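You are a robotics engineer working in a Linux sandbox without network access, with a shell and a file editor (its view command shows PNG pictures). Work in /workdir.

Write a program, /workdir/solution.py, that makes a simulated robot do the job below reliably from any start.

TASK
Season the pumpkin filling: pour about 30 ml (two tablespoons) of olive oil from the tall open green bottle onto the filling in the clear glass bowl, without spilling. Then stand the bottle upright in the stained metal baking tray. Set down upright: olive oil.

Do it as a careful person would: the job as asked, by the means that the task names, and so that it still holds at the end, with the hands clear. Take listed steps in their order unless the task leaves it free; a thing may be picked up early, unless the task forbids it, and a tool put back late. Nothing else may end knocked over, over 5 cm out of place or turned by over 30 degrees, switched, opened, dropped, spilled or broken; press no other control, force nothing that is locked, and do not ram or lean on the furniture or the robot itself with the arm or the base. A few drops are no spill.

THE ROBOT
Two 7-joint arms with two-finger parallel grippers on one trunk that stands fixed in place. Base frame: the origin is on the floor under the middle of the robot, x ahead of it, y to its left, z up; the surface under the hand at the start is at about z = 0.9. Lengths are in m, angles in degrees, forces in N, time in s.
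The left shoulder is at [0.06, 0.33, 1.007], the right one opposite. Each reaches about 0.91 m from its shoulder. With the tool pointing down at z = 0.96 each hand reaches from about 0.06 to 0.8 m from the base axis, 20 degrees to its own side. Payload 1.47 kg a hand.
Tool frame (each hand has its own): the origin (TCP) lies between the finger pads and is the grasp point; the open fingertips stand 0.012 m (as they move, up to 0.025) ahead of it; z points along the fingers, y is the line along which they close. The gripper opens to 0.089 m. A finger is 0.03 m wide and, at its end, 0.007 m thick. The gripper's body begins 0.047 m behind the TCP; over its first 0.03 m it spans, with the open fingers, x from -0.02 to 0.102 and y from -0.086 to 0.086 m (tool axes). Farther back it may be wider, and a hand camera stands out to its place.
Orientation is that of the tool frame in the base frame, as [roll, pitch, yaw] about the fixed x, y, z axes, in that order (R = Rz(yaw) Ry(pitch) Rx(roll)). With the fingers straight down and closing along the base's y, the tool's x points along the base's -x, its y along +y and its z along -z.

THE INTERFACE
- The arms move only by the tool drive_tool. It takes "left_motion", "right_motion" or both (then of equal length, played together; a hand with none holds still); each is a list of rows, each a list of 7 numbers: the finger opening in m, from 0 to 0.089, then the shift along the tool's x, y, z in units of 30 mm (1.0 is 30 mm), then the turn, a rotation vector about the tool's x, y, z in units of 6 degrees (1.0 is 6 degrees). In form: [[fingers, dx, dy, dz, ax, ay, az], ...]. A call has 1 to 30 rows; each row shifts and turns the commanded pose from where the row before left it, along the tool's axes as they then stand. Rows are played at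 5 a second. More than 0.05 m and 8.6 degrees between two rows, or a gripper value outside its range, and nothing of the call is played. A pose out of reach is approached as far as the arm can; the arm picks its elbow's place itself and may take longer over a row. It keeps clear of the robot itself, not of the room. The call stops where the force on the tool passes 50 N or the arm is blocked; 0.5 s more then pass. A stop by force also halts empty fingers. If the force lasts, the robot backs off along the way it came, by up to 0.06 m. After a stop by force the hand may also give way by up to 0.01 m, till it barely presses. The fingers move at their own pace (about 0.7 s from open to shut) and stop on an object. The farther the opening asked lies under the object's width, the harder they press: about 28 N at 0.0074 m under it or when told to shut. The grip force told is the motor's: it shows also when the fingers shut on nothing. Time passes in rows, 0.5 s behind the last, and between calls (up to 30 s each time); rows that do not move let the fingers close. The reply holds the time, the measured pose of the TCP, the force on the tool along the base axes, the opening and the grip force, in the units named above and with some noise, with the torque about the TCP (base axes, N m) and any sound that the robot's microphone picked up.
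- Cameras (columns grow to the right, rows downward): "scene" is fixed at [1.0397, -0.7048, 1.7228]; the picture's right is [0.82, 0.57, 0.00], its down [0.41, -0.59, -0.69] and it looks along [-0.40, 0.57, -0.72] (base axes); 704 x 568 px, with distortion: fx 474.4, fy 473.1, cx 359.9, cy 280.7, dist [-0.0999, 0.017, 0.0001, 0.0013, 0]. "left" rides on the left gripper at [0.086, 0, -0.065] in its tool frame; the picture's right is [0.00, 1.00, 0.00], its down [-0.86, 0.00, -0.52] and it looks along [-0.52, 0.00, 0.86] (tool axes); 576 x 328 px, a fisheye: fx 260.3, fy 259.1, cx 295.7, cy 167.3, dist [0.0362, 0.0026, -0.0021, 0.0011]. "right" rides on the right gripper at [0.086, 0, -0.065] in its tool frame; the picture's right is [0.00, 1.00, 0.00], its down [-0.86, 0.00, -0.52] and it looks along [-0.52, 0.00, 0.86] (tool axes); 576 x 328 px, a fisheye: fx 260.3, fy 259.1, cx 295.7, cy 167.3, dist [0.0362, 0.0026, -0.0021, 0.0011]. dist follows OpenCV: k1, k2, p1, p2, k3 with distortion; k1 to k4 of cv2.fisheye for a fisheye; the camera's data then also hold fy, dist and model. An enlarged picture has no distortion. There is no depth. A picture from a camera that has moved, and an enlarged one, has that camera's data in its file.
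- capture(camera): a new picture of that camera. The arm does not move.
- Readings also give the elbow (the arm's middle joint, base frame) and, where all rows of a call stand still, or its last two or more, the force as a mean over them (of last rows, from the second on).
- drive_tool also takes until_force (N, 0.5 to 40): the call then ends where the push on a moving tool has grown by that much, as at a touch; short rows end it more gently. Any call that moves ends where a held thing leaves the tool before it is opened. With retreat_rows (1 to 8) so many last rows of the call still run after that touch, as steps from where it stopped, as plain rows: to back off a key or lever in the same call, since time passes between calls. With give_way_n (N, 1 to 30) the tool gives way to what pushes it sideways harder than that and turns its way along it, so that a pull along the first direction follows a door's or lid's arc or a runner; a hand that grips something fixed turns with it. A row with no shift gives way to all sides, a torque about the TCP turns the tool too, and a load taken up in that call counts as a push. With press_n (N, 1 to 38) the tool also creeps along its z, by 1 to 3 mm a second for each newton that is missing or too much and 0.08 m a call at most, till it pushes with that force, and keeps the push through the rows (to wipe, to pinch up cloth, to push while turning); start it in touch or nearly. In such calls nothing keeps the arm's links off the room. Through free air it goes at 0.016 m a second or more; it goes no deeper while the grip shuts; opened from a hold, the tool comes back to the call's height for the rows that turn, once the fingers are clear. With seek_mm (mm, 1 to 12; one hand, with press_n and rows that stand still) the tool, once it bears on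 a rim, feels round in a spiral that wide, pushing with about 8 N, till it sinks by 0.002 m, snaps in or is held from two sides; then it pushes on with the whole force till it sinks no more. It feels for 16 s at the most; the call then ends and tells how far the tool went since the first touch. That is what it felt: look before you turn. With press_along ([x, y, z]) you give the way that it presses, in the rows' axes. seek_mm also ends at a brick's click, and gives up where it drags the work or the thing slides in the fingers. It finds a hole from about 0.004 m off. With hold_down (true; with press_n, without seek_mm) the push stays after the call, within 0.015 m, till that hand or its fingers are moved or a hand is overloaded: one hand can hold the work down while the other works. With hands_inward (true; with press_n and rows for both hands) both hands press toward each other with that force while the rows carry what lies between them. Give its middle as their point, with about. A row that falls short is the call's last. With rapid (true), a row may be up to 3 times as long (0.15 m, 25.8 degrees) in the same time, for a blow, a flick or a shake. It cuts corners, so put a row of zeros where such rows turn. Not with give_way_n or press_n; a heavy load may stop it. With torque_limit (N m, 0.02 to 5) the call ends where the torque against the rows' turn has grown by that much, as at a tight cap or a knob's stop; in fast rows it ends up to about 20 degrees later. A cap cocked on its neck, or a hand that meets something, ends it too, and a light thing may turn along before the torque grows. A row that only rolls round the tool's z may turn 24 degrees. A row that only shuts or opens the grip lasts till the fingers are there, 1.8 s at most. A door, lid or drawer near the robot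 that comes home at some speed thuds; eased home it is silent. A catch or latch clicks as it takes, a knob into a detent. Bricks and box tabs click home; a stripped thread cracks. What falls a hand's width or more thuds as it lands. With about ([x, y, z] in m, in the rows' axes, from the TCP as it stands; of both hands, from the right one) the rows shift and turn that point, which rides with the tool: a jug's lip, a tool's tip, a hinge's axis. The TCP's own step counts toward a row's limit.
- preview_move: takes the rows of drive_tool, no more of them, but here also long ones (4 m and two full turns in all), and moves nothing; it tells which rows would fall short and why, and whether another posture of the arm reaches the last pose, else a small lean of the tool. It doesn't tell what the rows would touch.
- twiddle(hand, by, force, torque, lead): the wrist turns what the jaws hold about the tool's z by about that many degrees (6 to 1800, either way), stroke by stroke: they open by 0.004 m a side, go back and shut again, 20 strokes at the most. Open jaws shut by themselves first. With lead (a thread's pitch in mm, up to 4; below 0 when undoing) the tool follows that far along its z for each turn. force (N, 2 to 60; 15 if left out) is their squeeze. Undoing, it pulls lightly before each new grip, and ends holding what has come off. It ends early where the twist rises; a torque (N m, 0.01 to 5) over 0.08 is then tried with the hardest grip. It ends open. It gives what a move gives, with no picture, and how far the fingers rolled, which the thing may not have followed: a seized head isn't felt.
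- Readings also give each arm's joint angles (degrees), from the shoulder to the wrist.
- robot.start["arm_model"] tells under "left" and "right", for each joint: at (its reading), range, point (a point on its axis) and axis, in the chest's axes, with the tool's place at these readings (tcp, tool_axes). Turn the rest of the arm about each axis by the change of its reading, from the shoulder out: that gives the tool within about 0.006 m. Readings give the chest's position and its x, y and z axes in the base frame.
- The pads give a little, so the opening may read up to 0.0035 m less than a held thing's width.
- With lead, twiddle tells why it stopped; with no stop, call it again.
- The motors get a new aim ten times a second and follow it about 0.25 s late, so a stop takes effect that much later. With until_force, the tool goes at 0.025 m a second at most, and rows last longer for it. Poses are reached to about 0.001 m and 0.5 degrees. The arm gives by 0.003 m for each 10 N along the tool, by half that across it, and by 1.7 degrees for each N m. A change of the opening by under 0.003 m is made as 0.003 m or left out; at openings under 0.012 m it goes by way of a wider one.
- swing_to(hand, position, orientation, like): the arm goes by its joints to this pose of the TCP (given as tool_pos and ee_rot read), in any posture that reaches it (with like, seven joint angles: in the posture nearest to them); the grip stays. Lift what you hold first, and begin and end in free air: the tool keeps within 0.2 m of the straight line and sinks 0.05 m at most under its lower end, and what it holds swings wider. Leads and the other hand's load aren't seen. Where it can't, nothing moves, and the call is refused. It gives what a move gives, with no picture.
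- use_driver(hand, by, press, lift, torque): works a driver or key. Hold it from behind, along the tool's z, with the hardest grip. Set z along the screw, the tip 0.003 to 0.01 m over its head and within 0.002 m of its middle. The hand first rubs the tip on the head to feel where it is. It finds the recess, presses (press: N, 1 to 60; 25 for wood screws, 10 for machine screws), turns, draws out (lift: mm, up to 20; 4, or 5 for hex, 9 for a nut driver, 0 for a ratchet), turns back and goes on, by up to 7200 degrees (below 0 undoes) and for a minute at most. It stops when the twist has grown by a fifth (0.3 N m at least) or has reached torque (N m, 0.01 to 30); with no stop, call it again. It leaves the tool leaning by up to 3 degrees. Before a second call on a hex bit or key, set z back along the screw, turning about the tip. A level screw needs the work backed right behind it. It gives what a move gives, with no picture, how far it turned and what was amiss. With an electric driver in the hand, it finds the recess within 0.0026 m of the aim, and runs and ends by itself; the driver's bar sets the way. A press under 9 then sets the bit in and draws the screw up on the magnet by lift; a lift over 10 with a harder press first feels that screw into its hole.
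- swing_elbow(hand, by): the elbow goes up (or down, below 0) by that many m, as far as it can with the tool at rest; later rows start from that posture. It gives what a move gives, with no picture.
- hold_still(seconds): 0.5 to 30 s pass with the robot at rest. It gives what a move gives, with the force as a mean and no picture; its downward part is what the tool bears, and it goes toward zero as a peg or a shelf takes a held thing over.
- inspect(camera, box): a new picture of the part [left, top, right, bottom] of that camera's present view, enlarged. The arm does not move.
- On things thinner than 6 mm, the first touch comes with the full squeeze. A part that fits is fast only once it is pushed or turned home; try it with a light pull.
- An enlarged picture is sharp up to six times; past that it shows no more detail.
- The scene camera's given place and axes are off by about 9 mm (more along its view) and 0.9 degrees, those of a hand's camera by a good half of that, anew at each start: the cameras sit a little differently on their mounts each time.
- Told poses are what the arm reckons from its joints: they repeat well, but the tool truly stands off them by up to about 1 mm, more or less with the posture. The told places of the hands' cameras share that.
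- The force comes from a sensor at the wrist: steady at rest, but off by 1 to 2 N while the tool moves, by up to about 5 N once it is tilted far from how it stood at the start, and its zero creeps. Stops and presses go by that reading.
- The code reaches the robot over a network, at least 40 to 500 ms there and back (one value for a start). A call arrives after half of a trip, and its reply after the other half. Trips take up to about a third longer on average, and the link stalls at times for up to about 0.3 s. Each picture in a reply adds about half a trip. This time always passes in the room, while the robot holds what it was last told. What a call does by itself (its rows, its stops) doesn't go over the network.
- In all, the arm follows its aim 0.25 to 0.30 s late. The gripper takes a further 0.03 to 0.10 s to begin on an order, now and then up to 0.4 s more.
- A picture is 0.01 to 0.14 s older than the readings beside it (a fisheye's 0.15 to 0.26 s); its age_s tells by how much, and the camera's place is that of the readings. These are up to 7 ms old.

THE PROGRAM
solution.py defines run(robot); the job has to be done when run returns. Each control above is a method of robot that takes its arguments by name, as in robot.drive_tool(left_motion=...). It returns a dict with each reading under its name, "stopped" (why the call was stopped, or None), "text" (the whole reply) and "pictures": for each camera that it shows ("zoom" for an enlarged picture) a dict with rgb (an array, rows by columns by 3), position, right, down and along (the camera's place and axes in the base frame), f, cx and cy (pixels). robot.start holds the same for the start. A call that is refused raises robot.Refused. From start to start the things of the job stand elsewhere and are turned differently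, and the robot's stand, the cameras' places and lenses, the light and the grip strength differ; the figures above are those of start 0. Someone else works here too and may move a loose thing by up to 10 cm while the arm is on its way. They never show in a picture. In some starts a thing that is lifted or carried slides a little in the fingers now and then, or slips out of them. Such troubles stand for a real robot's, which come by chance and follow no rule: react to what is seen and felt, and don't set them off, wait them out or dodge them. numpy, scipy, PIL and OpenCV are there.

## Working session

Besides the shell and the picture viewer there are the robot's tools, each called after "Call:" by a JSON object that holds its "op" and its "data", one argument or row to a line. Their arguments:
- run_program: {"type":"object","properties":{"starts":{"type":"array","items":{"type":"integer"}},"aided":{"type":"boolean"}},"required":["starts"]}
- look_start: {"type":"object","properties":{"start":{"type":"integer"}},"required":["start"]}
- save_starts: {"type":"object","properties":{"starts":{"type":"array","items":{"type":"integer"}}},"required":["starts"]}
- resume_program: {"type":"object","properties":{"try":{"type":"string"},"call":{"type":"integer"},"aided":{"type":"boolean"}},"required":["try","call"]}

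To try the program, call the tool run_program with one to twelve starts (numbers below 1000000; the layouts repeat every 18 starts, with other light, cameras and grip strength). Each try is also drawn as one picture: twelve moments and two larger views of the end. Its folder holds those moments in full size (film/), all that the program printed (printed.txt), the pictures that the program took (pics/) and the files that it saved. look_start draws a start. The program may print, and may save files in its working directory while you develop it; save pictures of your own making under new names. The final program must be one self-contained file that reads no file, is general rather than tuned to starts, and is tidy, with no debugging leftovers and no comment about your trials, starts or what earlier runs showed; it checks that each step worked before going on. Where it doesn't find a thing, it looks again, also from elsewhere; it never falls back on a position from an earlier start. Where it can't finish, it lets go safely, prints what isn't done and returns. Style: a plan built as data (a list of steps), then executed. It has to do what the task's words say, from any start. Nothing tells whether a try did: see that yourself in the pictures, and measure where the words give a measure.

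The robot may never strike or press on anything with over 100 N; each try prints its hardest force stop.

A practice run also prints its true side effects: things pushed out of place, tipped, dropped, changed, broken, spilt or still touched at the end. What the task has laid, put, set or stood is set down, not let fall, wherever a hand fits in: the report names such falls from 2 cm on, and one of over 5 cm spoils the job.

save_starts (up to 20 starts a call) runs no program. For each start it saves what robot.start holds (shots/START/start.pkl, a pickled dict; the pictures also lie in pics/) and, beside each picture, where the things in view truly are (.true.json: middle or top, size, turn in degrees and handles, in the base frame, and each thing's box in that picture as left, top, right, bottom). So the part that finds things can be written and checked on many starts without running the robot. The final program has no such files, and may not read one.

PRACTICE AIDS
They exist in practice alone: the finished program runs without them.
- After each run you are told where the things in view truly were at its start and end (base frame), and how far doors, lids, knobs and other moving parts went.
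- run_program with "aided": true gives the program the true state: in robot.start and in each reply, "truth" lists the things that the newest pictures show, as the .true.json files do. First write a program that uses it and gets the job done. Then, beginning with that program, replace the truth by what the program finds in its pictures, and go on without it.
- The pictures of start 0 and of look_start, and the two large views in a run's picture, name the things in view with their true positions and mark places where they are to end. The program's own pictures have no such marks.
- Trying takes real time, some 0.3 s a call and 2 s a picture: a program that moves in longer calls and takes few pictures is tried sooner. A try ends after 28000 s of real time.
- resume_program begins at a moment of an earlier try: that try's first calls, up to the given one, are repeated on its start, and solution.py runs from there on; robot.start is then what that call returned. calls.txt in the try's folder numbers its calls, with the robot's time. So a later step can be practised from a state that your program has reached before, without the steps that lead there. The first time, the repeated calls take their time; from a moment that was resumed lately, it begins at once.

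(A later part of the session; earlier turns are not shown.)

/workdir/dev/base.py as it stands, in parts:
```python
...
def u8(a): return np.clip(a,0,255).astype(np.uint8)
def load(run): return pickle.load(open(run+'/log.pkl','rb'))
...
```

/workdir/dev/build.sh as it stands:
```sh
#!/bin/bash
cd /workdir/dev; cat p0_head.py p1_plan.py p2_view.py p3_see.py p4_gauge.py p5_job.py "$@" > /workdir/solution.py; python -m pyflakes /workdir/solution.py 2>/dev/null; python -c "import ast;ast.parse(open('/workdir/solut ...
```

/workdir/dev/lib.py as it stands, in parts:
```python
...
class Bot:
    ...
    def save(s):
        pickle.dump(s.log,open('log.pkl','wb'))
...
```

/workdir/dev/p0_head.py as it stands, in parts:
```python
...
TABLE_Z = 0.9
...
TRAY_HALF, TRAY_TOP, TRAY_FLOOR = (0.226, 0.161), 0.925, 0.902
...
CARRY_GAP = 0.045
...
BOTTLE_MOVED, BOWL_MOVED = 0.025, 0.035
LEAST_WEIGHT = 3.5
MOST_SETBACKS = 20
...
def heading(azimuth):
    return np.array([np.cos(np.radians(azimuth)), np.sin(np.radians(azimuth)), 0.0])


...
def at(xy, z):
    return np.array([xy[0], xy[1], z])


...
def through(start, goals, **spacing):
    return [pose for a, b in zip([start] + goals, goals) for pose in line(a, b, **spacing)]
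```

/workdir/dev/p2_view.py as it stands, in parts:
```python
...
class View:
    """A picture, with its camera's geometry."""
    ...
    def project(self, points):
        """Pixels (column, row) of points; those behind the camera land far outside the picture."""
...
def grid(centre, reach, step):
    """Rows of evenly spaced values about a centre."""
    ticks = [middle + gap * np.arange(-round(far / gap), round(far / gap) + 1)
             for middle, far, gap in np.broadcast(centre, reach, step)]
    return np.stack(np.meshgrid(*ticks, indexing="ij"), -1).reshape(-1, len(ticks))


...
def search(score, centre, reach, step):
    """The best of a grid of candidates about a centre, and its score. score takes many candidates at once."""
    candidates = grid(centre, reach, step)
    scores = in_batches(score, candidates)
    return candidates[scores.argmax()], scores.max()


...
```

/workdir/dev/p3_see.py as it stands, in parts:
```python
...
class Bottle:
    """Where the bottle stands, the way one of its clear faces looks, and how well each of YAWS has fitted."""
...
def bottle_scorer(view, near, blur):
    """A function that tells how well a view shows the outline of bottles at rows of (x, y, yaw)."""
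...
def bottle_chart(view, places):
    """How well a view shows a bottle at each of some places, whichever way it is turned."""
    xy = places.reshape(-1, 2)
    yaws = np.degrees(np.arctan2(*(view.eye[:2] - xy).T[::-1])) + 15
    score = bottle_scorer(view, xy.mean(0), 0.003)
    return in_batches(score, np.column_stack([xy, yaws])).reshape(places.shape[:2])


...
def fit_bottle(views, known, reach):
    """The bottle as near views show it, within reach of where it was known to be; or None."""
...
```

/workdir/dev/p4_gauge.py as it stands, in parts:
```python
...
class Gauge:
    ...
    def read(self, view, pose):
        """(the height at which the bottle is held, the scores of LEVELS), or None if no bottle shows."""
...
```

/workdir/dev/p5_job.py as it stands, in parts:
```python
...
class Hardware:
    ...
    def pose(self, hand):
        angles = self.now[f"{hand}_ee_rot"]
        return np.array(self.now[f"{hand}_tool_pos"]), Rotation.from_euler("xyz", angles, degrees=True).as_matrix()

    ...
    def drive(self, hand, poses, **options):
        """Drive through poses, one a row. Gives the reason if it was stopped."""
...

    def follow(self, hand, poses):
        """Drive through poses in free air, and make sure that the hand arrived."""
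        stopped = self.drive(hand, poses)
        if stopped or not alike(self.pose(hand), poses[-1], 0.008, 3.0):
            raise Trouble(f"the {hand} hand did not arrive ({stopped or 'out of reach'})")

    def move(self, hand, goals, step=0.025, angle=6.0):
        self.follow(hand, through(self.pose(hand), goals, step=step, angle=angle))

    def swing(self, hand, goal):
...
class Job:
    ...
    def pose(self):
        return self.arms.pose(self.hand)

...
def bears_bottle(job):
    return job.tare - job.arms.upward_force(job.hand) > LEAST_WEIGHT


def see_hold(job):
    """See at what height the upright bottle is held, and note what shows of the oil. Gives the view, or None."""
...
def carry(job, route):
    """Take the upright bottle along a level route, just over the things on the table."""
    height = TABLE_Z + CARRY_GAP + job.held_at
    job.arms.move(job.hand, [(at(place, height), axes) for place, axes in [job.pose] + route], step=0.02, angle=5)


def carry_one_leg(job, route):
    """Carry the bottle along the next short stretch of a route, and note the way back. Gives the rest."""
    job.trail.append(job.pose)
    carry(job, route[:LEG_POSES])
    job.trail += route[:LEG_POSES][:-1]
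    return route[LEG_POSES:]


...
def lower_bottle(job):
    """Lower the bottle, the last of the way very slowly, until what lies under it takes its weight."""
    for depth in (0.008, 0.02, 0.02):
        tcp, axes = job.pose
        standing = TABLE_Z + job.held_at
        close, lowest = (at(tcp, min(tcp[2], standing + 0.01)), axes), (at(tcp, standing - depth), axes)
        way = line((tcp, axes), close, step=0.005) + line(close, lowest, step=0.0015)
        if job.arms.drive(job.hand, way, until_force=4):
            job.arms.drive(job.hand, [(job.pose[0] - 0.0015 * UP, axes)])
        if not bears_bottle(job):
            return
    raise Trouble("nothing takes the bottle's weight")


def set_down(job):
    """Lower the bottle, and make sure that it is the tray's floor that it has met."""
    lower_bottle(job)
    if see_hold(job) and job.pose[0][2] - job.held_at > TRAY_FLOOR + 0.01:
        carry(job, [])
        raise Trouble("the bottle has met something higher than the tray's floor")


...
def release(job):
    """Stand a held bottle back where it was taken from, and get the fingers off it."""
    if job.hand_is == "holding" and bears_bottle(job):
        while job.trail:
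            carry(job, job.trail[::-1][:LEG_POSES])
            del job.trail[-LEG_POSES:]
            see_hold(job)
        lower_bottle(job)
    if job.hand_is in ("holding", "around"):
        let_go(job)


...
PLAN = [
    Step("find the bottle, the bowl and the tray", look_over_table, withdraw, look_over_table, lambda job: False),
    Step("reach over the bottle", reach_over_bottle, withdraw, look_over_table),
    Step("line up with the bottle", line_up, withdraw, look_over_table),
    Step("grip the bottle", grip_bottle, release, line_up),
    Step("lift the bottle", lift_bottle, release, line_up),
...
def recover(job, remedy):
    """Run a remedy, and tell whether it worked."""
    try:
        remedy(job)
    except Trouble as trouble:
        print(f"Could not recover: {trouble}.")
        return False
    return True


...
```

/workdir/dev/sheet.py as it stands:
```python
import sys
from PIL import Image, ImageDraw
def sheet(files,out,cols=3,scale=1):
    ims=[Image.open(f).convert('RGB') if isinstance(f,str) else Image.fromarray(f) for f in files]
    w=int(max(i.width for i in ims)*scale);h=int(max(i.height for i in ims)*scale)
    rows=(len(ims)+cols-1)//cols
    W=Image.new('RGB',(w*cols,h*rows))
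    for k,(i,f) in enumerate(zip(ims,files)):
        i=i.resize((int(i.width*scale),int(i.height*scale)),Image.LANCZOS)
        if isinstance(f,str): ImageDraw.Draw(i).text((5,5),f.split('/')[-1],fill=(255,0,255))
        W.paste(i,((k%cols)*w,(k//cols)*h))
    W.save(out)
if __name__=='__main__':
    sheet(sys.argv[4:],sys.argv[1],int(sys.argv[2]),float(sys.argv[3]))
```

Call:
{"op": "run_program", "data": {
  "starts": [400,401,402,403,404,405,406,407,408,409,410,411]
}}

```text
start 400: the program ran to its end; ended at 106 s after 81 calls; force stops 0; side effects: none; picture: runs/021_start400/film.png
truly, at the start (base frame, m): olive oil bottle middle [0.434, -0.065, 1.044], turned 70.0 degrees; glass mixing bowl middle [0.703, 0.102, 0.951], turned -90.0 degrees; baking tray top [0.689, -0.26, 0.902], turned -89.0 degrees; lid middle [0.4, -0.3, 0.91], turned -90.0 degrees
truly, at the end (base frame, m): olive oil bottle middle [0.681, -0.261, 1.046], turned 70.0 degrees; glass mixing bowl middle [0.703, 0.102, 0.951], turned -90.0 degrees; baking tray top [0.689, -0.26, 0.902], turned -89.0 degrees; stained baking tray middle [0.689, -0.26, 0.912], turned -89.0 degrees; piece of pasta dough middle [0.569, -0.58, 0.916]; piece of pasta dough middle [0.688, -0.595, 0.917]; lid middle [0.4, -0.3, 0.91], turned -90.0 degrees; egg middle [0.816, -0.618, 0.928], turned 107.0 degrees; burnt pumpkin scrap middle [0.782, -0.126, 0.904], turned -90.0 degrees
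Tipped to 88.3 degrees: 23 ml poured so far.
Tipped to 87.6 degrees: 32 ml poured so far.
Done: about 32 ml poured, and the bottle stands in the tray.

start 401: the program ran to its end; ended at 122 s after 74 calls; force stops 0; side effects: none; picture: runs/021_start401/film.png
truly, at the start (base frame, m): olive oil bottle middle [0.496, 0.082, 1.044], turned -114.0 degrees; glass mixing bowl middle [0.702, 0.102, 0.951], turned -90.0 degrees; baking tray top [0.689, -0.26, 0.902], turned -89.0 degrees; lid middle [0.4, -0.3, 0.91], turned -90.0 degrees
truly, at the end (base frame, m): olive oil bottle middle [0.694, -0.272, 1.046], turned -115.0 degrees; glass mixing bowl middle [0.702, 0.102, 0.951], turned -90.0 degrees; baking tray top [0.689, -0.26, 0.902], turned -89.0 degrees; stained baking tray middle [0.689, -0.26, 0.912], turned -89.0 degrees; piece of pasta dough middle [0.569, -0.58, 0.916]; piece of pasta dough middle [0.689, -0.594, 0.917]; lid middle [0.4, -0.3, 0.91], turned -90.0 degrees; egg middle [0.816, -0.617, 0.928], turned 107.0 degrees; burnt pumpkin scrap middle [0.782, -0.126, 0.904], turned -90.0 degrees
Tipped to 86.7 degrees: 18 ml poured so far.
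Tipped to 86.4 degrees: 32 ml poured so far.
Done: about 32 ml poured, and the bottle stands in the tray.

start 402: the program ran to its end; ended at 137 s after 83 calls; force stops 0; side effects: none; picture: runs/021_start402/film.png
truly, at the start (base frame, m): olive oil bottle middle [0.261, -0.146, 1.044], turned 72.0 degrees; glass mixing bowl middle [0.703, 0.152, 0.951], turned -90.0 degrees; baking tray top [0.689, -0.21, 0.902], turned -89.0 degrees; lid middle [0.4, -0.25, 0.91], turned -90.0 degrees
truly, at the end (base frame, m): olive oil bottle middle [0.666, -0.215, 1.046], turned 112.0 degrees; glass mixing bowl middle [0.703, 0.152, 0.951], turned -90.0 degrees; baking tray top [0.689, -0.21, 0.902], turned -89.0 degrees; stained baking tray middle [0.689, -0.21, 0.912], turned -89.0 degrees; burnt pumpkin scrap middle [0.782, -0.076, 0.904], turned -90.0 degrees; pumpkin filling middle [0.698, 0.151, 0.932]; lid middle [0.4, -0.25, 0.91], turned -90.0 degrees; pasta machine crank middle [0.238, -0.702, 0.978], turned to 0.0 degrees (shut 0.0, open 360.0); pasta machine geared roller middle [0.275, -0.729, 0.998], turned to 0.0 degrees (shut 0.0, open 360.0)
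truly, parts that move: pasta machine crank turns from 0 (shut) to 360 (open) degrees: 0 at the start, 0 to 0 on the way, 0 at the end; pasta machine geared roller turns from 0 (shut) to 360 (open) degrees: 0 at the start, 0 to 0 on the way, 0 at the end
Tipped to 88.3 degrees: 19 ml poured so far.
Tipped to 88.0 degrees: 32 ml poured so far.
Done: about 32 ml poured, and the bottle stands in the tray.

start 403: the program ran to its end; ended at 100 s after 74 calls; force stops 0; side effects: none; picture: runs/021_start403/film.png
truly, at the start (base frame, m): olive oil bottle middle [0.242, 0.03, 1.044], turned -43.0 degrees; glass mixing bowl middle [0.655, 0.158, 0.951], turned 90.0 degrees; baking tray top [0.689, -0.21, 0.902], turned -89.0 degrees; lid middle [0.4, -0.25, 0.91], turned -90.0 degrees
truly, at the end (base frame, m): olive oil bottle middle [0.67, -0.208, 1.046], turned -83.0 degrees; glass mixing bowl middle [0.655, 0.158, 0.951], turned 90.0 degrees; baking tray top [0.689, -0.21, 0.902], turned -89.0 degrees; stained baking tray middle [0.689, -0.21, 0.912], turned -89.0 degrees; piece of pasta dough middle [0.689, -0.544, 0.917]; piece of pasta dough middle [0.569, -0.53, 0.916]; tablespoon middle [0.925, -0.21, 0.909], turned -86.0 degrees; burnt pumpkin scrap middle [0.782, -0.076, 0.904], turned -90.0 degrees; egg middle [0.816, -0.567, 0.928], turned 107.0 degrees; lid middle [0.4, -0.25, 0.91], turned -90.0 degrees; fork middle [0.985, -0.22, 0.911], turned -93.0 degrees; china egg rest middle [0.815, -0.6, 0.907], turned -90.0 degrees; ramekin middle [0.94, -0.51, 0.923], turned -90.0 degrees; piece of pasta dough middle [0.682, -0.639, 0.917]; piece of pasta dough middle [0.573, -0.633, 0.916]; egg middle [0.816, -0.639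, 0.928], turned 107.0 degrees
truly, parts that move: pasta machine crank turns from 0 (shut) to 360 (open) degrees: 0 at the start, 0 to 0 on the way, 0 at the end; pasta machine geared roller turns from 0 (shut) to 360 (open) degrees: 0 at the start, 0 to 0 on the way, 0 at the end
Tipped to 88.9 degrees: 20 ml poured so far.
Tipped to 88.5 degrees: 28 ml poured so far.
Done: about 28 ml poured, and the bottle stands in the tray.

start 404: the program ran to its end; ended at 128 s after 88 calls; force stops 0; side effects: none; picture: runs/021_start404/film.png
truly, at the start (base frame, m): olive oil bottle middle [0.495, 0.026, 1.044], turned 66.0 degrees; glass mixing bowl middle [0.683, 0.105, 0.951], turned -3.0 degrees; baking tray top [0.739, -0.26, 0.902], turned -89.0 degrees; lid middle [0.45, -0.3, 0.91], turned -90.0 degrees
truly, at the end (base frame, m): olive oil bottle middle [0.734, -0.242, 1.046], turned 84.0 degrees; glass mixing bowl middle [0.683, 0.105, 0.951], turned -3.0 degrees; baking tray top [0.739, -0.26, 0.902], turned -89.0 degrees; stained baking tray middle [0.739, -0.26, 0.912], turned -89.0 degrees; piece of pasta dough middle [0.738, -0.595, 0.917]; piece of pasta dough middle [0.619, -0.58, 0.916]; burnt pumpkin scrap middle [0.832, -0.126, 0.904], turned -90.0 degrees; tablespoon middle [0.975, -0.26, 0.909], turned -86.0 degrees; lid middle [0.45, -0.3, 0.91], turned -90.0 degrees; egg middle [0.866, -0.618, 0.928], turned 107.0 degrees; fork middle [1.035, -0.27, 0.911], turned -93.0 degrees; piece of pasta dough middle [0.732, -0.689, 0.917]; china egg rest middle [0.865, -0.65, 0.907], turned -90.0 degrees; ramekin middle [0.99, -0.56, 0.923], turned -90.0 degrees; piece of pasta dough middle [0.623, -0.683, 0.916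]; egg middle [0.866, -0.69, 0.928], turned 107.0 degrees
Could not lift the bottle: the bottle has slid 35 mm down in the fingers.
Tipped to 87.6 degrees: 24 ml poured so far.
Tipped to 86.9 degrees: 31 ml poured so far.
Done: about 31 ml poured, and the bottle stands in the tray.

start 405: the program ran to its end; ended at 110 s after 76 calls; force stops 0; side effects: none; picture: runs/021_start405/film.png
truly, at the start (base frame, m): olive oil bottle middle [0.472, -0.309, 1.044], turned -104.0 degrees; glass mixing bowl middle [0.703, 0.052, 0.951], turned -90.0 degrees; baking tray top [0.689, -0.31, 0.902], turned -89.0 degrees; lid middle [0.4, -0.35, 0.91], turned -90.0 degrees; pumpkin filling middle [0.698, 0.051, 0.932]
truly, at the end (base frame, m): olive oil bottle middle [0.679, -0.309, 1.046], turned -62.0 degrees; glass mixing bowl middle [0.703, 0.052, 0.951], turned -90.0 degrees; stained baking tray middle [0.689, -0.31, 0.912], turned -89.0 degrees; burnt pumpkin scrap middle [0.782, -0.176, 0.904], turned -90.0 degrees; pumpkin filling middle [0.698, 0.051, 0.932]; lid middle [0.4, -0.35, 0.91], turned -90.0 degrees
Tipped to 85.2 degrees: 24 ml poured so far.
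Tipped to 84.5 degrees: 29 ml poured so far.
Done: about 29 ml poured, and the bottle stands in the tray.

start 406: the program ran to its end; ended at 147 s after 87 calls; force stops 0; side effects: none; picture: runs/021_start406/film.png
truly, at the start (base frame, m): olive oil bottle middle [0.471, -0.116, 1.044], turned -106.0 degrees; glass mixing bowl middle [0.752, 0.102, 0.951], turned -90.0 degrees; baking tray top [0.739, -0.26, 0.902], turned -89.0 degrees; lid middle [0.45, -0.3, 0.91], turned -90.0 degrees
truly, at the end (base frame, m): olive oil bottle middle [0.73, -0.251, 1.046], turned -106.0 degrees; glass mixing bowl middle [0.752, 0.102, 0.951], turned -90.0 degrees; baking tray top [0.739, -0.26, 0.902], turned -89.0 degrees; stained baking tray middle [0.739, -0.26, 0.912], turned -89.0 degrees; piece of pasta dough middle [0.619, -0.58, 0.916]; piece of pasta dough middle [0.739, -0.594, 0.917]; lid middle [0.45, -0.3, 0.91], turned -90.0 degrees; burnt pumpkin scrap middle [0.832, -0.126, 0.904], turned -90.0 degrees; tablespoon middle [0.975, -0.26, 0.909], turned -86.0 degrees
Tipped to 85.1 degrees: 19 ml poured so far.
Tipped to 84.8 degrees: 27 ml poured so far.
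Tipped to 83.9 degrees: 28 ml poured so far.
Done: about 28 ml poured, and the bottle stands in the tray.

start 407: the program ran to its end; ended at 119 s after 77 calls; force stops 0; side effects: none; picture: runs/021_start407/film.png
truly, at the start (base frame, m): olive oil bottle middle [0.215, -0.009, 1.044], turned 108.0 degrees; glass mixing bowl middle [0.703, 0.102, 0.951], turned -90.0 degrees; baking tray top [0.685, -0.289, 0.902], turned -97.0 degrees; lid middle [0.4, -0.3, 0.91], turned -90.0 degrees
truly, at the end (base frame, m): olive oil bottle middle [0.681, -0.314, 1.046], turned 47.0 degrees; glass mixing bowl middle [0.703, 0.102, 0.951], turned -90.0 degrees; baking tray top [0.685, -0.289, 0.902], turned -97.0 degrees; stained baking tray middle [0.685, -0.289, 0.912], turned -97.0 degrees; piece of pasta dough middle [0.569, -0.58, 0.916]; piece of pasta dough middle [0.688, -0.595, 0.917]; lid middle [0.4, -0.3, 0.91], turned -90.0 degrees; piece of pasta dough middle [0.573, -0.683, 0.916]; egg middle [0.816, -0.618, 0.928], turned 107.0 degrees; piece of pasta dough middle [0.682, -0.689, 0.917]
Tipped to 86.8 degrees: 22 ml poured so far.
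Tipped to 86.3 degrees: 29 ml poured so far.
Done: about 29 ml poured, and the bottle stands in the tray.

start 408: the program ran to its end; ended at 170 s after 108 calls; force stops 0; side effects: none; picture: runs/021_start408/film.png
truly, at the start (base frame, m): olive oil bottle middle [0.403, 0.104, 1.044], turned 76.0 degrees; glass mixing bowl middle [0.703, 0.102, 0.951], turned -90.0 degrees; baking tray top [0.684, -0.295, 0.902], turned 97.0 degrees; lid middle [0.4, -0.3, 0.91], turned -90.0 degrees
truly, at the end (base frame, m): olive oil bottle middle [0.654, -0.277, 1.046], turned 73.0 degrees; glass mixing bowl middle [0.703, 0.102, 0.951], turned -90.0 degrees; baking tray top [0.684, -0.295, 0.902], turned 97.0 degrees; burnt pumpkin scrap middle [0.604, -0.438, 0.904], turned 96.0 degrees; stained baking tray middle [0.684, -0.295, 0.912], turned 97.0 degrees; piece of pasta dough middle [0.569, -0.58, 0.916]; piece of pasta dough middle [0.688, -0.595, 0.917]; lid middle [0.4, -0.3, 0.91], turned -90.0 degrees; egg middle [0.816, -0.618, 0.928], turned 107.0 degrees; piece of pasta dough middle [0.573, -0.683, 0.916]; piece of pasta dough middle [0.682, -0.689, 0.917]
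Could not carry the bottle to the bowl: the bottle has slipped from the grip.
Could not line up with the bottle: the bottle is not seen where it was.
Tipped to 88.2 degrees: 25 ml poured so far.
Tipped to 87.3 degrees: 30 ml poured so far.
Done: about 30 ml poured, and the bottle stands in the tray.

start 409: the program ran to its end; ended at 139 s after 99 calls; force stops 0; side effects: none; picture: runs/021_start409/film.png
truly, at the start (base frame, m): olive oil bottle middle [0.428, 0.041, 1.044], turned 2.0 degrees; glass mixing bowl middle [0.752, 0.152, 0.951], turned -90.0 degrees; baking tray top [0.725, -0.223, 0.902], turned -81.0 degrees; lid middle [0.45, -0.25, 0.91], turned -90.0 degrees
truly, at the end (base frame, m): olive oil bottle middle [0.722, -0.224, 1.046], turned -19.0 degrees; glass mixing bowl middle [0.752, 0.152, 0.951], turned -90.0 degrees; baking tray top [0.725, -0.223, 0.902], turned -81.0 degrees; stained baking tray middle [0.725, -0.223, 0.912], turned -81.0 degrees; lid middle [0.45, -0.25, 0.91], turned -90.0 degrees; burnt pumpkin scrap middle [0.798, -0.076, 0.904], turned -82.0 degrees
truly, parts that move: pasta machine crank turns from 0 (shut) to 360 (open) degrees: 0 at the start, 0 to 0 on the way, 0 at the end; pasta machine geared roller turns from 0 (shut) to 360 (open) degrees: 0 at the start, 0 to 0 on the way, 0 at the end
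Could not lift the bottle: the bottle has slid 42 mm down in the fingers.
Tipped to 85.8 degrees: 24 ml poured so far.
Tipped to 85.0 degrees: 30 ml poured so far.
Done: about 30 ml poured, and the bottle stands in the tray.

start 410: the program ran to its end; ended at 119 s after 77 calls; force stops 0; side effects: none; picture: runs/021_start410/film.png
truly, at the start (base frame, m): olive oil bottle middle [0.466, 0.033, 1.044], turned -145.0 degrees; glass mixing bowl middle [0.702, 0.102, 0.951], turned -90.0 degrees; baking tray top [0.696, -0.298, 0.902], turned 95.0 degrees; lid middle [0.4, -0.3, 0.91], turned -90.0 degrees
truly, at the end (base frame, m): olive oil bottle middle [0.668, -0.266, 1.046], turned 155.0 degrees; glass mixing bowl middle [0.702, 0.102, 0.951], turned -90.0 degrees; stained baking tray middle [0.696, -0.298, 0.912], turned 95.0 degrees; lid middle [0.4, -0.3, 0.91], turned -90.0 degrees; burnt pumpkin scrap middle [0.613, -0.439, 0.904], turned 94.0 degrees
Tipped to 85.5 degrees: 23 ml poured so far.
Tipped to 84.8 degrees: 31 ml poured so far.
Done: about 31 ml poured, and the bottle stands in the tray.

start 411: the program ran to its end; ended at 108 s after 79 calls; force stops 0; side effects: none; picture: runs/021_start411/film.png
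truly, at the start (base frame, m): olive oil bottle middle [0.274, 0.033, 1.044], turned 32.0 degrees; glass mixing bowl middle [0.603, 0.056, 0.951], turned -4.0 degrees; baking tray top [0.689, -0.31, 0.902], turned -89.0 degrees; lid middle [0.4, -0.35, 0.91], turned -90.0 degrees; pumpkin filling middle [0.603, 0.052, 0.932]
truly, at the end (base frame, m): olive oil bottle middle [0.69, -0.306, 1.046], turned -28.0 degrees; glass mixing bowl middle [0.603, 0.056, 0.951], turned -4.0 degrees; baking tray top [0.689, -0.31, 0.902], turned -89.0 degrees; stained baking tray middle [0.689, -0.31, 0.912], turned -89.0 degrees; piece of pasta dough middle [0.569, -0.63, 0.916]; lid middle [0.4, -0.35, 0.91], turned -90.0 degrees; piece of pasta dough middle [0.688, -0.645, 0.917]; burnt pumpkin scrap middle [0.782, -0.176, 0.904], turned -90.0 degrees; egg middle [0.816, -0.668, 0.928], turned 107.0 degrees
Tipped to 87.7 degrees: 24 ml poured so far.
Tipped to 86.9 degrees: 30 ml poured so far.
Done: about 30 ml poured, and the bottle stands in the tray.
```

```bash
cd /workdir; cp solution.py dev/good_v3.py; sed -n 1,52p runs/021_start408/calls.txt | cut -c1-170; ls runs/021_start408/pics | grep png | head -40 | tr '\n' ' '
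```

```text
1 6.7 s drive_tool
2 13.6 s drive_tool
3 13.9 s capture
4 14.3 s capture
5 15.1 s capture
6 18.6 s inspect
7 19.1 s inspect
8 19.8 s inspect
9 20.3 s inspect
10 23.4 s swing_to
11 23.7 s capture
12 27.2 s drive_tool
13 27.5 s capture
14 29.2 s drive_tool
15 31.5 s drive_tool
16 32.9 s hold_still
17 34.8 s drive_tool
18 35.1 s capture
19 37.6 s drive_tool
20 39.0 s hold_still
21 39.3 s capture
22 41.3 s hold_still
23 41.6 s capture
24 42.7 s capture
25 43.1 s capture
26 43.8 s inspect
27 46.9 s drive_tool
28 48.2 s hold_still
29 49.6 s hold_still
30 51.3 s drive_tool
31 53.5 s drive_tool
32 53.8 s capture
33 56.5 s drive_tool
34 58.9 s swing_to
35 60.1 s drive_tool
36 61.4 s drive_tool
37 61.6 s capture
38 62.1 s capture
39 62.8 s capture
40 66.0 s inspect
41 66.5 s inspect
42 67.2 s inspect
43 67.7 s inspect
44 69.9 s swing_to
45 72.4 s swing_to
46 72.8 s capture
47 76.0 s drive_tool
48 76.4 s capture
49 78.7 s drive_tool
50 80.9 s drive_tool
51 82.3 s hold_still
52 84.3 s drive_tool
000_left.png 000_right.png 000_scene.png 005_scene.png 006_right.png 007_left.png 008_zoom.png 009_zoom.png 011_zoom.png 012_zoom.png 014_right.png 017_right.png 023_right.png 027_right.png 029_right.png 030_scene.png 031_left.png 032_zoom.png 040_right.png 046_scene.png 047_right.png 048_left.png 049_zoom.png 050_zoom.png 051_zoom.png 053_zoom.png 057_right.png 059_right.png 066_right.png 069_right.png 072_right.png 073_scene.png 074_left.png 075_zoom.png 079_right.png 080_scene.png 081_left.png 082_zoom.png 089_right.png 091_right.png 
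```

View /workdir/runs/021_start408/film.png

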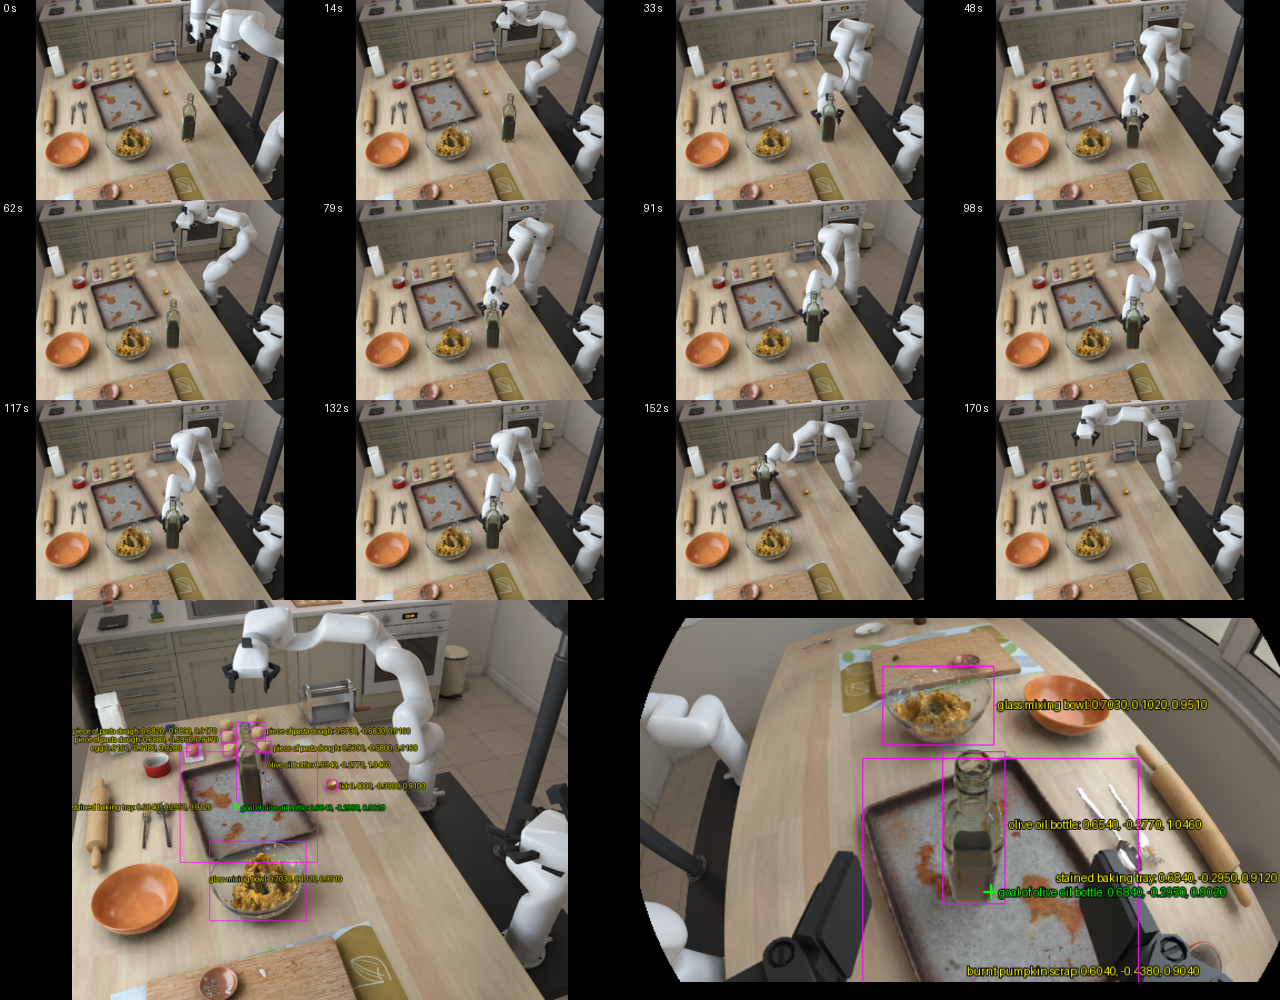

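```bash
cd /workdir/runs/021_start408/pics; python -c "
from PIL import Image; import numpy as np
n=['023_right','027_right','029_right','040_right']
im=[np.array(Image.open(x+'.png').convert('RGB')) for x in n]
Image.fromarray(np.vstack([np.hstack(im[:2]),np.hstack(im[2:])])).save('/tmp/m1.png')
import json
for x in n: print(x,json.load(open(x+'.json'))['position'])
"; ls ../film
```

```text
023_right [0.388, 0.0409, 1.1103]
027_right [0.3878, 0.0409, 1.1547]
029_right [0.3878, 0.0409, 1.1547]
040_right [0.4613, -0.0036, 1.1557]
00_0s.png
01_14s.png
02_33s.png
03_48s.png
04_62s.png
05_79s.png
06_91s.png
07_98s.png
08_117s.png
09_132s.png
10_152s.png
11_170s.png
```

View /tmp/m1.png

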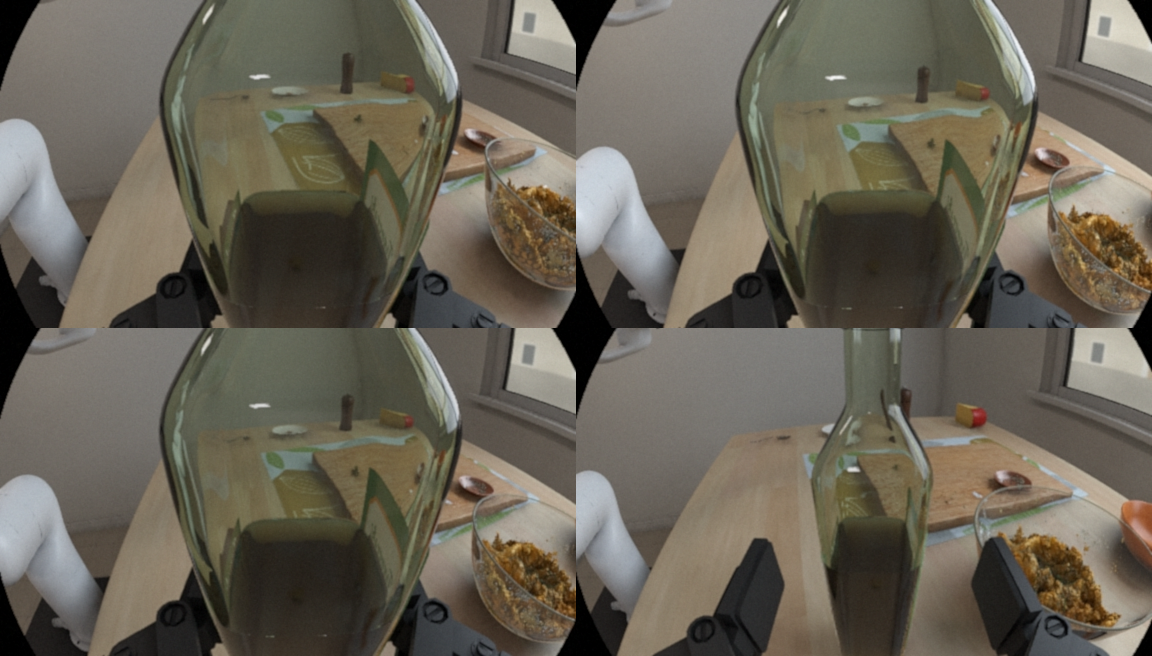

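```bash
cd /workdir; cat > solution.py <<'E'
import pickle
def run(robot):
    print(robot.start['text'][:900])
    out=[]
    for c in ('scene','right','left'):
        r=robot.capture(camera=c); out.append(r)
    print([t for t in out[0]['truth'] if 'olive' in t['name']], r['right_tool_pos'], r['right_ee_rot'], r['right_finger_gap'])
    pickle.dump(out,open('o.pkl','wb'))
E
```

```text
(no output)
```

Call:
{"op": "resume_program", "data": {
  "try": "runs/021_start408",
  "call": 27,
  "aided": true
}}

```text
start 408: the program crashed; ended at 48 s after 3 calls; force stops 0; side effects: oil bottle is still touched; picture: runs/022_start408/film.png
truly, at the start (base frame, m): olive oil bottle middle [0.403, 0.104, 1.044], turned 76.0 degrees; glass mixing bowl middle [0.703, 0.102, 0.951], turned -90.0 degrees; baking tray top [0.684, -0.295, 0.902], turned 97.0 degrees; lid middle [0.4, -0.3, 0.91], turned -90.0 degrees
truly, at the end (base frame, m): olive oil bottle middle [0.5, 0.151, 1.045], turned 73.0 degrees; glass mixing bowl middle [0.703, 0.102, 0.951], turned -90.0 degrees; baking tray top [0.684, -0.295, 0.902], turned 97.0 degrees; pumpkin filling middle [0.698, 0.101, 0.932]; wooden spice dish middle [0.833, 0.327, 0.932], turned -90.0 degrees; bamboo chopping board middle [0.775, 0.417, 0.912], turned -90.0 degrees; leaf print tea towel middle [0.755, 0.461, 0.901], its own corners [[0.443, 0.654, 0.901], [0.468, 0.234, 0.901], [1.067, 0.269, 0.901], [1.042, 0.688, 0.901]], 100% lying open
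time: 46.9
left_tool_pos: [0.2729, 0.3732, 1.2854]
left_ee_rot: [-179.9, -81.6, -64.2]
left_wrist_force: [0.9, -0.5, 0.5]
left_moment: [0.06, 0.06, -0.06]
left_finger_gap: 0.0888
left_grip_force: 0.0
left_joint angles: [-5.5, -54.5, -38.4, 130.4, 51.9, 98.7, -84.9]
left_elbow: [-0.157, 0.3419, 1.211]
right_tool_pos: [0.5024, 0.1561, 1.0719]
right_ee_rot: [-137.7, -89.4, 32.7]
right_wrist_force: [-2.9, -0.2, 2.5]
right_moment: [-0.17, 0.4, -0.11]
right_finger_gap: 0.0616
right_grip_force: 28.5
right_joint angles: [18.0, 11.6, 21.4, 116.9, 127.8, 47.8, -144.2]
right_elbow: [0.1558, -0.2789, 1.2841]
right joints allow a turn about the tool's z of: [360.0, -30.0]
chest position: [-0.0002, -0.0001, 1.0069]
chest axes: [[1.0, 0.0, 0.0001], [0.0, 1.0, 0.0], [-0.0001, 0.0, 1.0]]
Traceback (most recent call last):
  File "solution.py", line 7, in run
    print([t for t in out[0]['truth'] if 'olive' in t['name']], r['right_tool_pos'], r['right_ee_rot'], r['right_finger_gap'])
                                                                ~^^^^^^^^^^^^^^^^^^
KeyError: 'right_tool_pos'
```

```bash
cd /workdir; cp dev/good_v3.py solution.py; ls -d runs/022*; ls runs/022*/pics
```

```text
runs/022_start408
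037_scene.json
037_scene.png
038_right.json
038_right.png
039_left.json
039_left.png
```

```bash
cd /workdir/dev; cat > m18.py <<'E'
exec(open('base.py').read())
def V(f):
    j=json.load(open(f+'.json')); j['rgb']=np.array(Image.open(f+'.png').convert('RGB')); return View(j)
v=V('/workdir/runs/021_start408/pics/040_right')
known=Bottle(np.array([0.5024,0.1561]),73.0)
offsets = grid(np.zeros(2), 0.12, 0.004)
chart = bottle_chart(v, known.xy + offsets[None])[0] + 0.05 * (np.linalg.norm(offsets, axis=1) < 0.02)
print(offsets[chart.argmax()],chart.max())
rough=known.xy+offsets[chart.argmax()]
rough,s=search(bottle_scorer(v, rough, 0.0015), [*rough, 0.0], (0.01, 0.01, 40), (0.002, 0.002, 10)); print(rough,s)
print(search(bottle_scorer(v, rough[:2], 0.0007), [*rough[:2],73], (0.004, 0.004, 12), (0.001,0.001,3)), fit_bottle([v],known,0.12))
s=V('/workdir/runs/022_start408/pics/037_scene'); p=s.project([0.5,0.15,1.04]).astype(int)
a=cv2.resize(u8(s.rgb)[p[1]-82:p[1]+82,p[0]-82:p[0]+82],(328,328))
Image.fromarray(np.hstack([a,u8(V('/workdir/runs/022_start408/pics/038_right').rgb),u8(V('/workdir/runs/022_start408/pics/039_left').rgb)])).save('/tmp/m1.png')
E
python m18.py
```

```text
[-0.008 -0.012] 0.637917723234034
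[ 0.4984  0.1341 30.    ] 0.6139823260088062
(array([ 0.4964,  0.1301, 73.    ]), np.float64(0.45988648080330374)) Bottle(xy=array([0.4974, 0.1331]), yaw=np.float64(114.0), fits=array([0.3746057 , 0.40377018, 0.4429527 , 0.44099803, 0.46710282,
       0.47142961, 0.47916038, 0.47530253, 0.48414771, 0.4693947 ,
       0.48413003, 0.4720642 , 0.47239222, 0.46972262, 0.48029486,
       0.47715188, 0.47348834, 0.46037489, 0.45357097, 0.44764252,
       0.43668304, 0.42636252, 0.42838782, 0.45365131, 0.44908057,
       0.45964931, 0.43937141, 0.4255788 , 0.41469888, 0.39376845]))
```

View /tmp/m1.png

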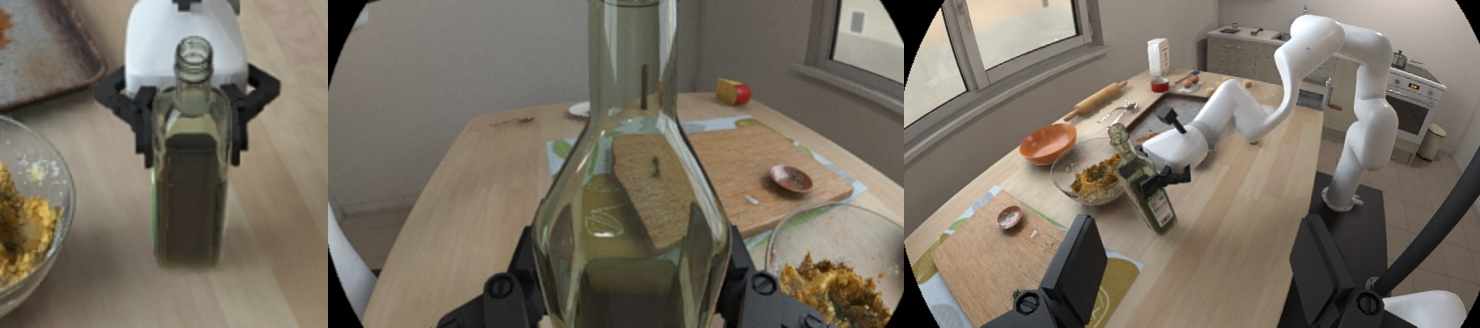

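```bash
cd /workdir; cat > solution.py <<'E'
import numpy as np
def run(robot):
    def show(t,r):
        print(t,r['time'],r['stopped'],r['right_tool_pos'],r['right_wrist_force'],r['right_moment'],r.get('right_mean force'))
    def truth():
        print('   ',[(t['centre'],t['tilt']) for t in robot.capture(camera='scene')['truth'] if 'olive' in t['name']])
    show('rest',robot.hold_still(seconds=0.6)); truth()
    for d,f in (((0,-0.5,0.4),4),((0,0.5,-0.4),3),((0,-0.5,0.4),2),((0,0.5,-0.4),1.5)):
        r=robot.drive_tool(right_motion=[[0,*d,0,0,0]]*6,until_force=f); show(f'leg {f}',r); truth()
        if r['stopped']: print(r['text'][:300])
    for f in (4,2):
        r=robot.drive_tool(right_motion=[[0,0,0,0,0.8*(f-3),0,0]]*5,until_force=f); show(f'turn {f}',r)
E
```

```text
(no output)
```

Call:
{"op": "resume_program", "data": {
  "try": "runs/021_start408",
  "call": 26,
  "aided": true
}}

```text
start 408: the program ran to its end; ended at 56 s after 12 calls; force stops 0; side effects: oil bottle is still touched; picture: runs/023_start408/film.png
truly, at the start (base frame, m): olive oil bottle middle [0.403, 0.104, 1.044], turned 76.0 degrees; glass mixing bowl middle [0.703, 0.102, 0.951], turned -90.0 degrees; baking tray top [0.684, -0.295, 0.902], turned 97.0 degrees; lid middle [0.4, -0.3, 0.91], turned -90.0 degrees
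truly, at the end (base frame, m): olive oil bottle middle [0.397, 0.116, 1.044], turned 79.0 degrees; glass mixing bowl middle [0.703, 0.102, 0.951], turned -90.0 degrees; baking tray top [0.684, -0.295, 0.902], turned 97.0 degrees; pumpkin filling middle [0.698, 0.101, 0.932]; lid middle [0.4, -0.3, 0.91], turned -90.0 degrees
5
left_tool_pos: [0.2733, 0.3733, 1.2855]
left_ee_rot: [-180.0, -81.6, -64.1]
left_wrist_force: [0.6, -0.5, 0.5]
left_moment: [0.07, 0.05, -0.03]
left_finger_gap: 0.0888
left_grip_force: 0.1
left_joint angles: [-5.5, -54.5, -38.4, 130.4, 51.9, 98.7, -84.9]
left_elbow: [-0.1571, 0.3419, 1.21
leg 3 49.3 stopped in row 1 (right hand): the force on the tool changed by as much as was asked; the commanded pose now lies on the row's line, as far along as the tool got [0.3961, 0.1144, 1.0713] [-0.9, 0.6, 2.5] [0.07, -0.05, -0.08] None
    [([0.396, 0.117, 1.044], 0)]
time: 49.3
left_tool_pos: [0.2732, 0.3733, 1.2855]
left_ee_rot: [-179.9, -81.6, -64.1]
left_wrist_force: [0.5, -0.4, 0.6]
left_moment: [0.08, 0.05, -0.04]
left_finger_gap: 0.0888
left_grip_force: 0.0
left_joint angles: [-5.5, -54.5, -38.4, 130.4, 51.9, 98.7, -84.9]
left_elbow: [-0.1571, 0.3419, 1.21
leg 2 50.9 stopped in row 1 (right hand): the force on the tool changed by as much as was asked; the commanded pose now lies on the row's line, as far along as the tool got [0.3962, 0.1144, 1.0713] [-0.8, 1.3, 3.0] [0.07, -0.09, -0.09] None
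    [([0.396, 0.117, 1.044], 0)]
time: 50.9
left_tool_pos: [0.2732, 0.3733, 1.2855]
left_ee_rot: [-179.9, -81.6, -64.1]
left_wrist_force: [0.6, -0.3, 0.5]
left_moment: [0.07, 0.05, -0.04]
left_finger_gap: 0.0888
left_grip_force: 0.1
left_joint angles: [-5.5, -54.5, -38.4, 130.4, 51.9, 98.7, -84.9]
left_elbow: [-0.1571, 0.3419, 1.21
leg 1.5 52.5 stopped in row 1 (right hand): the force on the tool changed by as much as was asked; the commanded pose now lies on the row's line, as far along as the tool got [0.3962, 0.1143, 1.0713] [-1.2, 1.0, 2.9] [-0.03, 0.06, -0.14] None
    [([0.396, 0.117, 1.044], 0)]
time: 52.5
left_tool_pos: [0.2732, 0.3733, 1.2855]
left_ee_rot: [180.0, -81.7, -64.1]
left_wrist_force: [0.7, -0.3, 0.3]
left_moment: [0.04, 0.04, -0.06]
left_finger_gap: 0.0888
left_grip_force: 0.0
left_joint angles: [-5.5, -54.5, -38.4, 130.4, 51.9, 98.7, -84.9]
left_elbow: [-0.1571, 0.3419, 1.211
turn 4 54.4 stopped in row 3 (right hand): the force on the tool changed by as much as was asked; the commanded pose now lies on the row's line, as far along as the tool got [0.3979, 0.1136, 1.0716] [0.3, 0.9, 0.9] [0.0, -0.06, -0.15] None
turn 2 55.6 stopped in row 2 (right hand): the force on the tool changed by as much as was asked; the commanded pose now lies on the row's line, as far along as the tool got [0.3973, 0.1135, 1.0716] [-0.1, 1.0, 0.1] [0.11, 0.07, -0.09] None
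```

```bash
cd /workdir; cp dev/good_v3.py solution.py; cat dev/slips.py
```

```text
exec(open('base.py').read())
for run in sys.argv[1:]:
    L=load('/workdir/runs/'+run); print(run)
    o=''
    for i,l in enumerate(L):
        h=l[6]
        if not h or l[4][h+'_finger_gap']>0.08 and 'let_go' not in l[1]: continue
        if l[0]=='hold_still': o+=f" F{l[3][h+'_mean force'][2]:.1f}"
        if l[0]=='drive_tool' and l[3]['stopped']: o+=' STOP:'+l[3]['stopped'][:70]
        if l[0]=='capture' and l[2]['camera']==h and l[4][h+'_finger_gap']<0.08:
            pose=pose_of(l[4],h); g=gauge_of(L,i); r=g.read(view2(l),pose); eye,c=DEBUG[-1]; t=l[5].get('olive oil bottle')
            th=1000*(0.144-(pose[1].T@(np.array(t['centre'])-pose[0]))[0]) if t else 0
            o+=f" [{i} {l[1][0][:10]} {1000*(g.first_held_at+eye[2]-g.first_eye[2]):.0f}/{th:.0f} c{c:.2f} foot {t and t['foot_top_z'][0]} tilt {t and t['tilt']} gap {1000*l[4][h+'_finger_gap']:.0f}]\n"
    print(o)
```

```bash
cd /workdir; grep -v '^left\|^time' runs/023_start408/printed.txt | cut -c1-260 | head -8; cat runs/023_start408/calls.txt | tail -13
```

```text
rest 45.4 None [0.4038, 0.104, 1.069] [-0.3, 1.1, -6.5] [-0.01, 0.02, -0.08] [-0.13, 1.03, -6.6]
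    [([0.403, 0.104, 1.088], 0)]
leg 4 47.5 stopped in row 2 (right hand): the force on the tool changed by as much as was asked; the commanded pose now lies on the row's line, as far along as the tool got [0.3966, 0.1147, 1.0717] [-0.7, 0.8, 0.0] [0.05, 0.01, -0.05] None
    [([0.396, 0.118, 1.044], 0)]
leg 3 49.3 stopped in row 1 (right hand): the force on the tool changed by as much as was asked; the commanded pose now lies on the row's line, as far along as the tool got [0.3961, 0.1144, 1.0713] [-0.9, 0.6, 2.5] [0.07, -0.05, -0.08] None
    [([0.396, 0.117, 1.044], 0)]
leg 2 50.9 stopped in row 1 (right hand): the force on the tool changed by as much as was asked; the commanded pose now lies on the row's line, as far along as the tool got [0.3962, 0.1144, 1.0713] [-0.8, 1.3, 3.0] [0.07, -0.09, -0.09] None
    [([0.396, 0.117, 1.044], 0)]
26 43.8 s inspect
27 45.4 s hold_still
28 45.7 s capture
29 47.5 s drive_tool
30 47.8 s capture
31 49.3 s drive_tool
32 49.6 s capture
33 50.9 s drive_tool
34 51.2 s capture
35 52.5 s drive_tool
36 52.8 s capture
37 54.4 s drive_tool
38 55.6 s drive_tool
```

```bash
cd /workdir/dev; python - <<'E'
def sub(f,a,b):
    s=open(f).read(); assert s.count(a)==1,(f,a,s.count(a)); open(f,'w').write(s.replace(a,b))
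f='p5_job.py'
sub('p0_head.py','LEAST_WEIGHT = 3.5','LEAST_WEIGHT, TOUCH = 3.5, 4.0')
sub(f,'''    def follow(self, hand, poses):
        """Drive through poses in free air, and make sure that the hand arrived."""
        stopped = self.drive(hand, poses)
''','''    def follow(self, hand, poses, **options):
        """Drive through poses in free air, and make sure that the hand arrived."""
        stopped = self.drive(hand, poses, **options)
''')
sub(f,'''    def move(self, hand, goals, step=0.025, angle=6.0):
        self.follow(hand, through(self.pose(hand), goals, step=step, angle=angle))
''','''    def move(self, hand, goals, step=0.025, angle=6.0, **options):
        self.follow(hand, through(self.pose(hand), goals, step=step, angle=angle), **options)
''')
sub(f,'''    """Take the upright bottle along a level route, just over the things on the table."""
    height = TABLE_Z + CARRY_GAP + job.held_at
    job.arms.move(job.hand, [(at(place, height), axes) for place, axes in [job.pose] + route], step=0.02, angle=5)
''','''    """Take the upright bottle along a level route, just over the things on the table, and stop at any touch."""
    height = TABLE_Z + CARRY_GAP + job.held_at
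    start, *goals = [(at(place, height), axes) for place, axes in [job.pose] + route]
    if job.pose[0][2] < height - 0.004:
        job.arms.move(job.hand, [start], step=0.01)
    job.arms.move(job.hand, goals, step=0.02, angle=5, until_force=TOUCH)
''')
sub(f,'until_force=4)','until_force=TOUCH)')
sub(f,'''def set_down(job):
    """Lower the bottle, and make sure that it is the tray's floor that it has met."""
    lower_bottle(job)
    if see_hold(job) and job.pose[0][2] - job.held_at > TRAY_FLOOR + 0.01:
        carry(job, [])
''','''def is_perched(job):
    """Whether the bottle's foot is seen to be higher than the table and the tray's floor."""
    return see_hold(job) is not None and job.pose[0][2] - job.held_at > TRAY_FLOOR + 0.01


def set_down(job):
    """Lower the bottle, and make sure that it is the tray's floor that it has met."""
    lower_bottle(job)
    if is_perched(job):
''')
sub(f,'''    if job.hand_is == "holding" and bears_bottle(job):''','''    if job.hand_is == "holding" and (is_perched(job) or bears_bottle(job)):''')
sub(f,'''    """Run a remedy, and tell whether it worked."""
    try:
        remedy(job)
    except Trouble as trouble:
        print(f"Could not recover: {trouble}.")
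        return False
    return True
''','''    """Run a remedy, a second time if need be, and tell whether it worked."""
    for _ in range(2):
        try:
            remedy(job)
            return True
        except Trouble as trouble:
            print(f"Could not recover: {trouble}.")
    return False
''')
E
cat > mode_rim.py <<'E'
# practice only: make the first set-down happen on the tray's rim
_sd=set_down; _did=[]
def set_down(job):
    if not _did:
        _did.append(1); tcp,axes=job.pose; c,yaw=job.tray; t=TRUTH['baking tray']; c=np.array(t['top'][:2])
        d=heading(t['yaw']+90); d=d*np.sign(-d[0]); goal=at(c+(TRAY_HALF[1]-0.004)*d[:2],tcp[2])
        route=through(job.pose,[(goal,axes)],step=0.02)
        while route: route=carry_one_leg(job,route)
    _sd(job)
PLAN[8]=replace(PLAN[8],action=set_down)
E
awk 'length>120' p[0-5]_*.py; ./build.sh aid2.py
```

```text
1395 /workdir/solution.py
```

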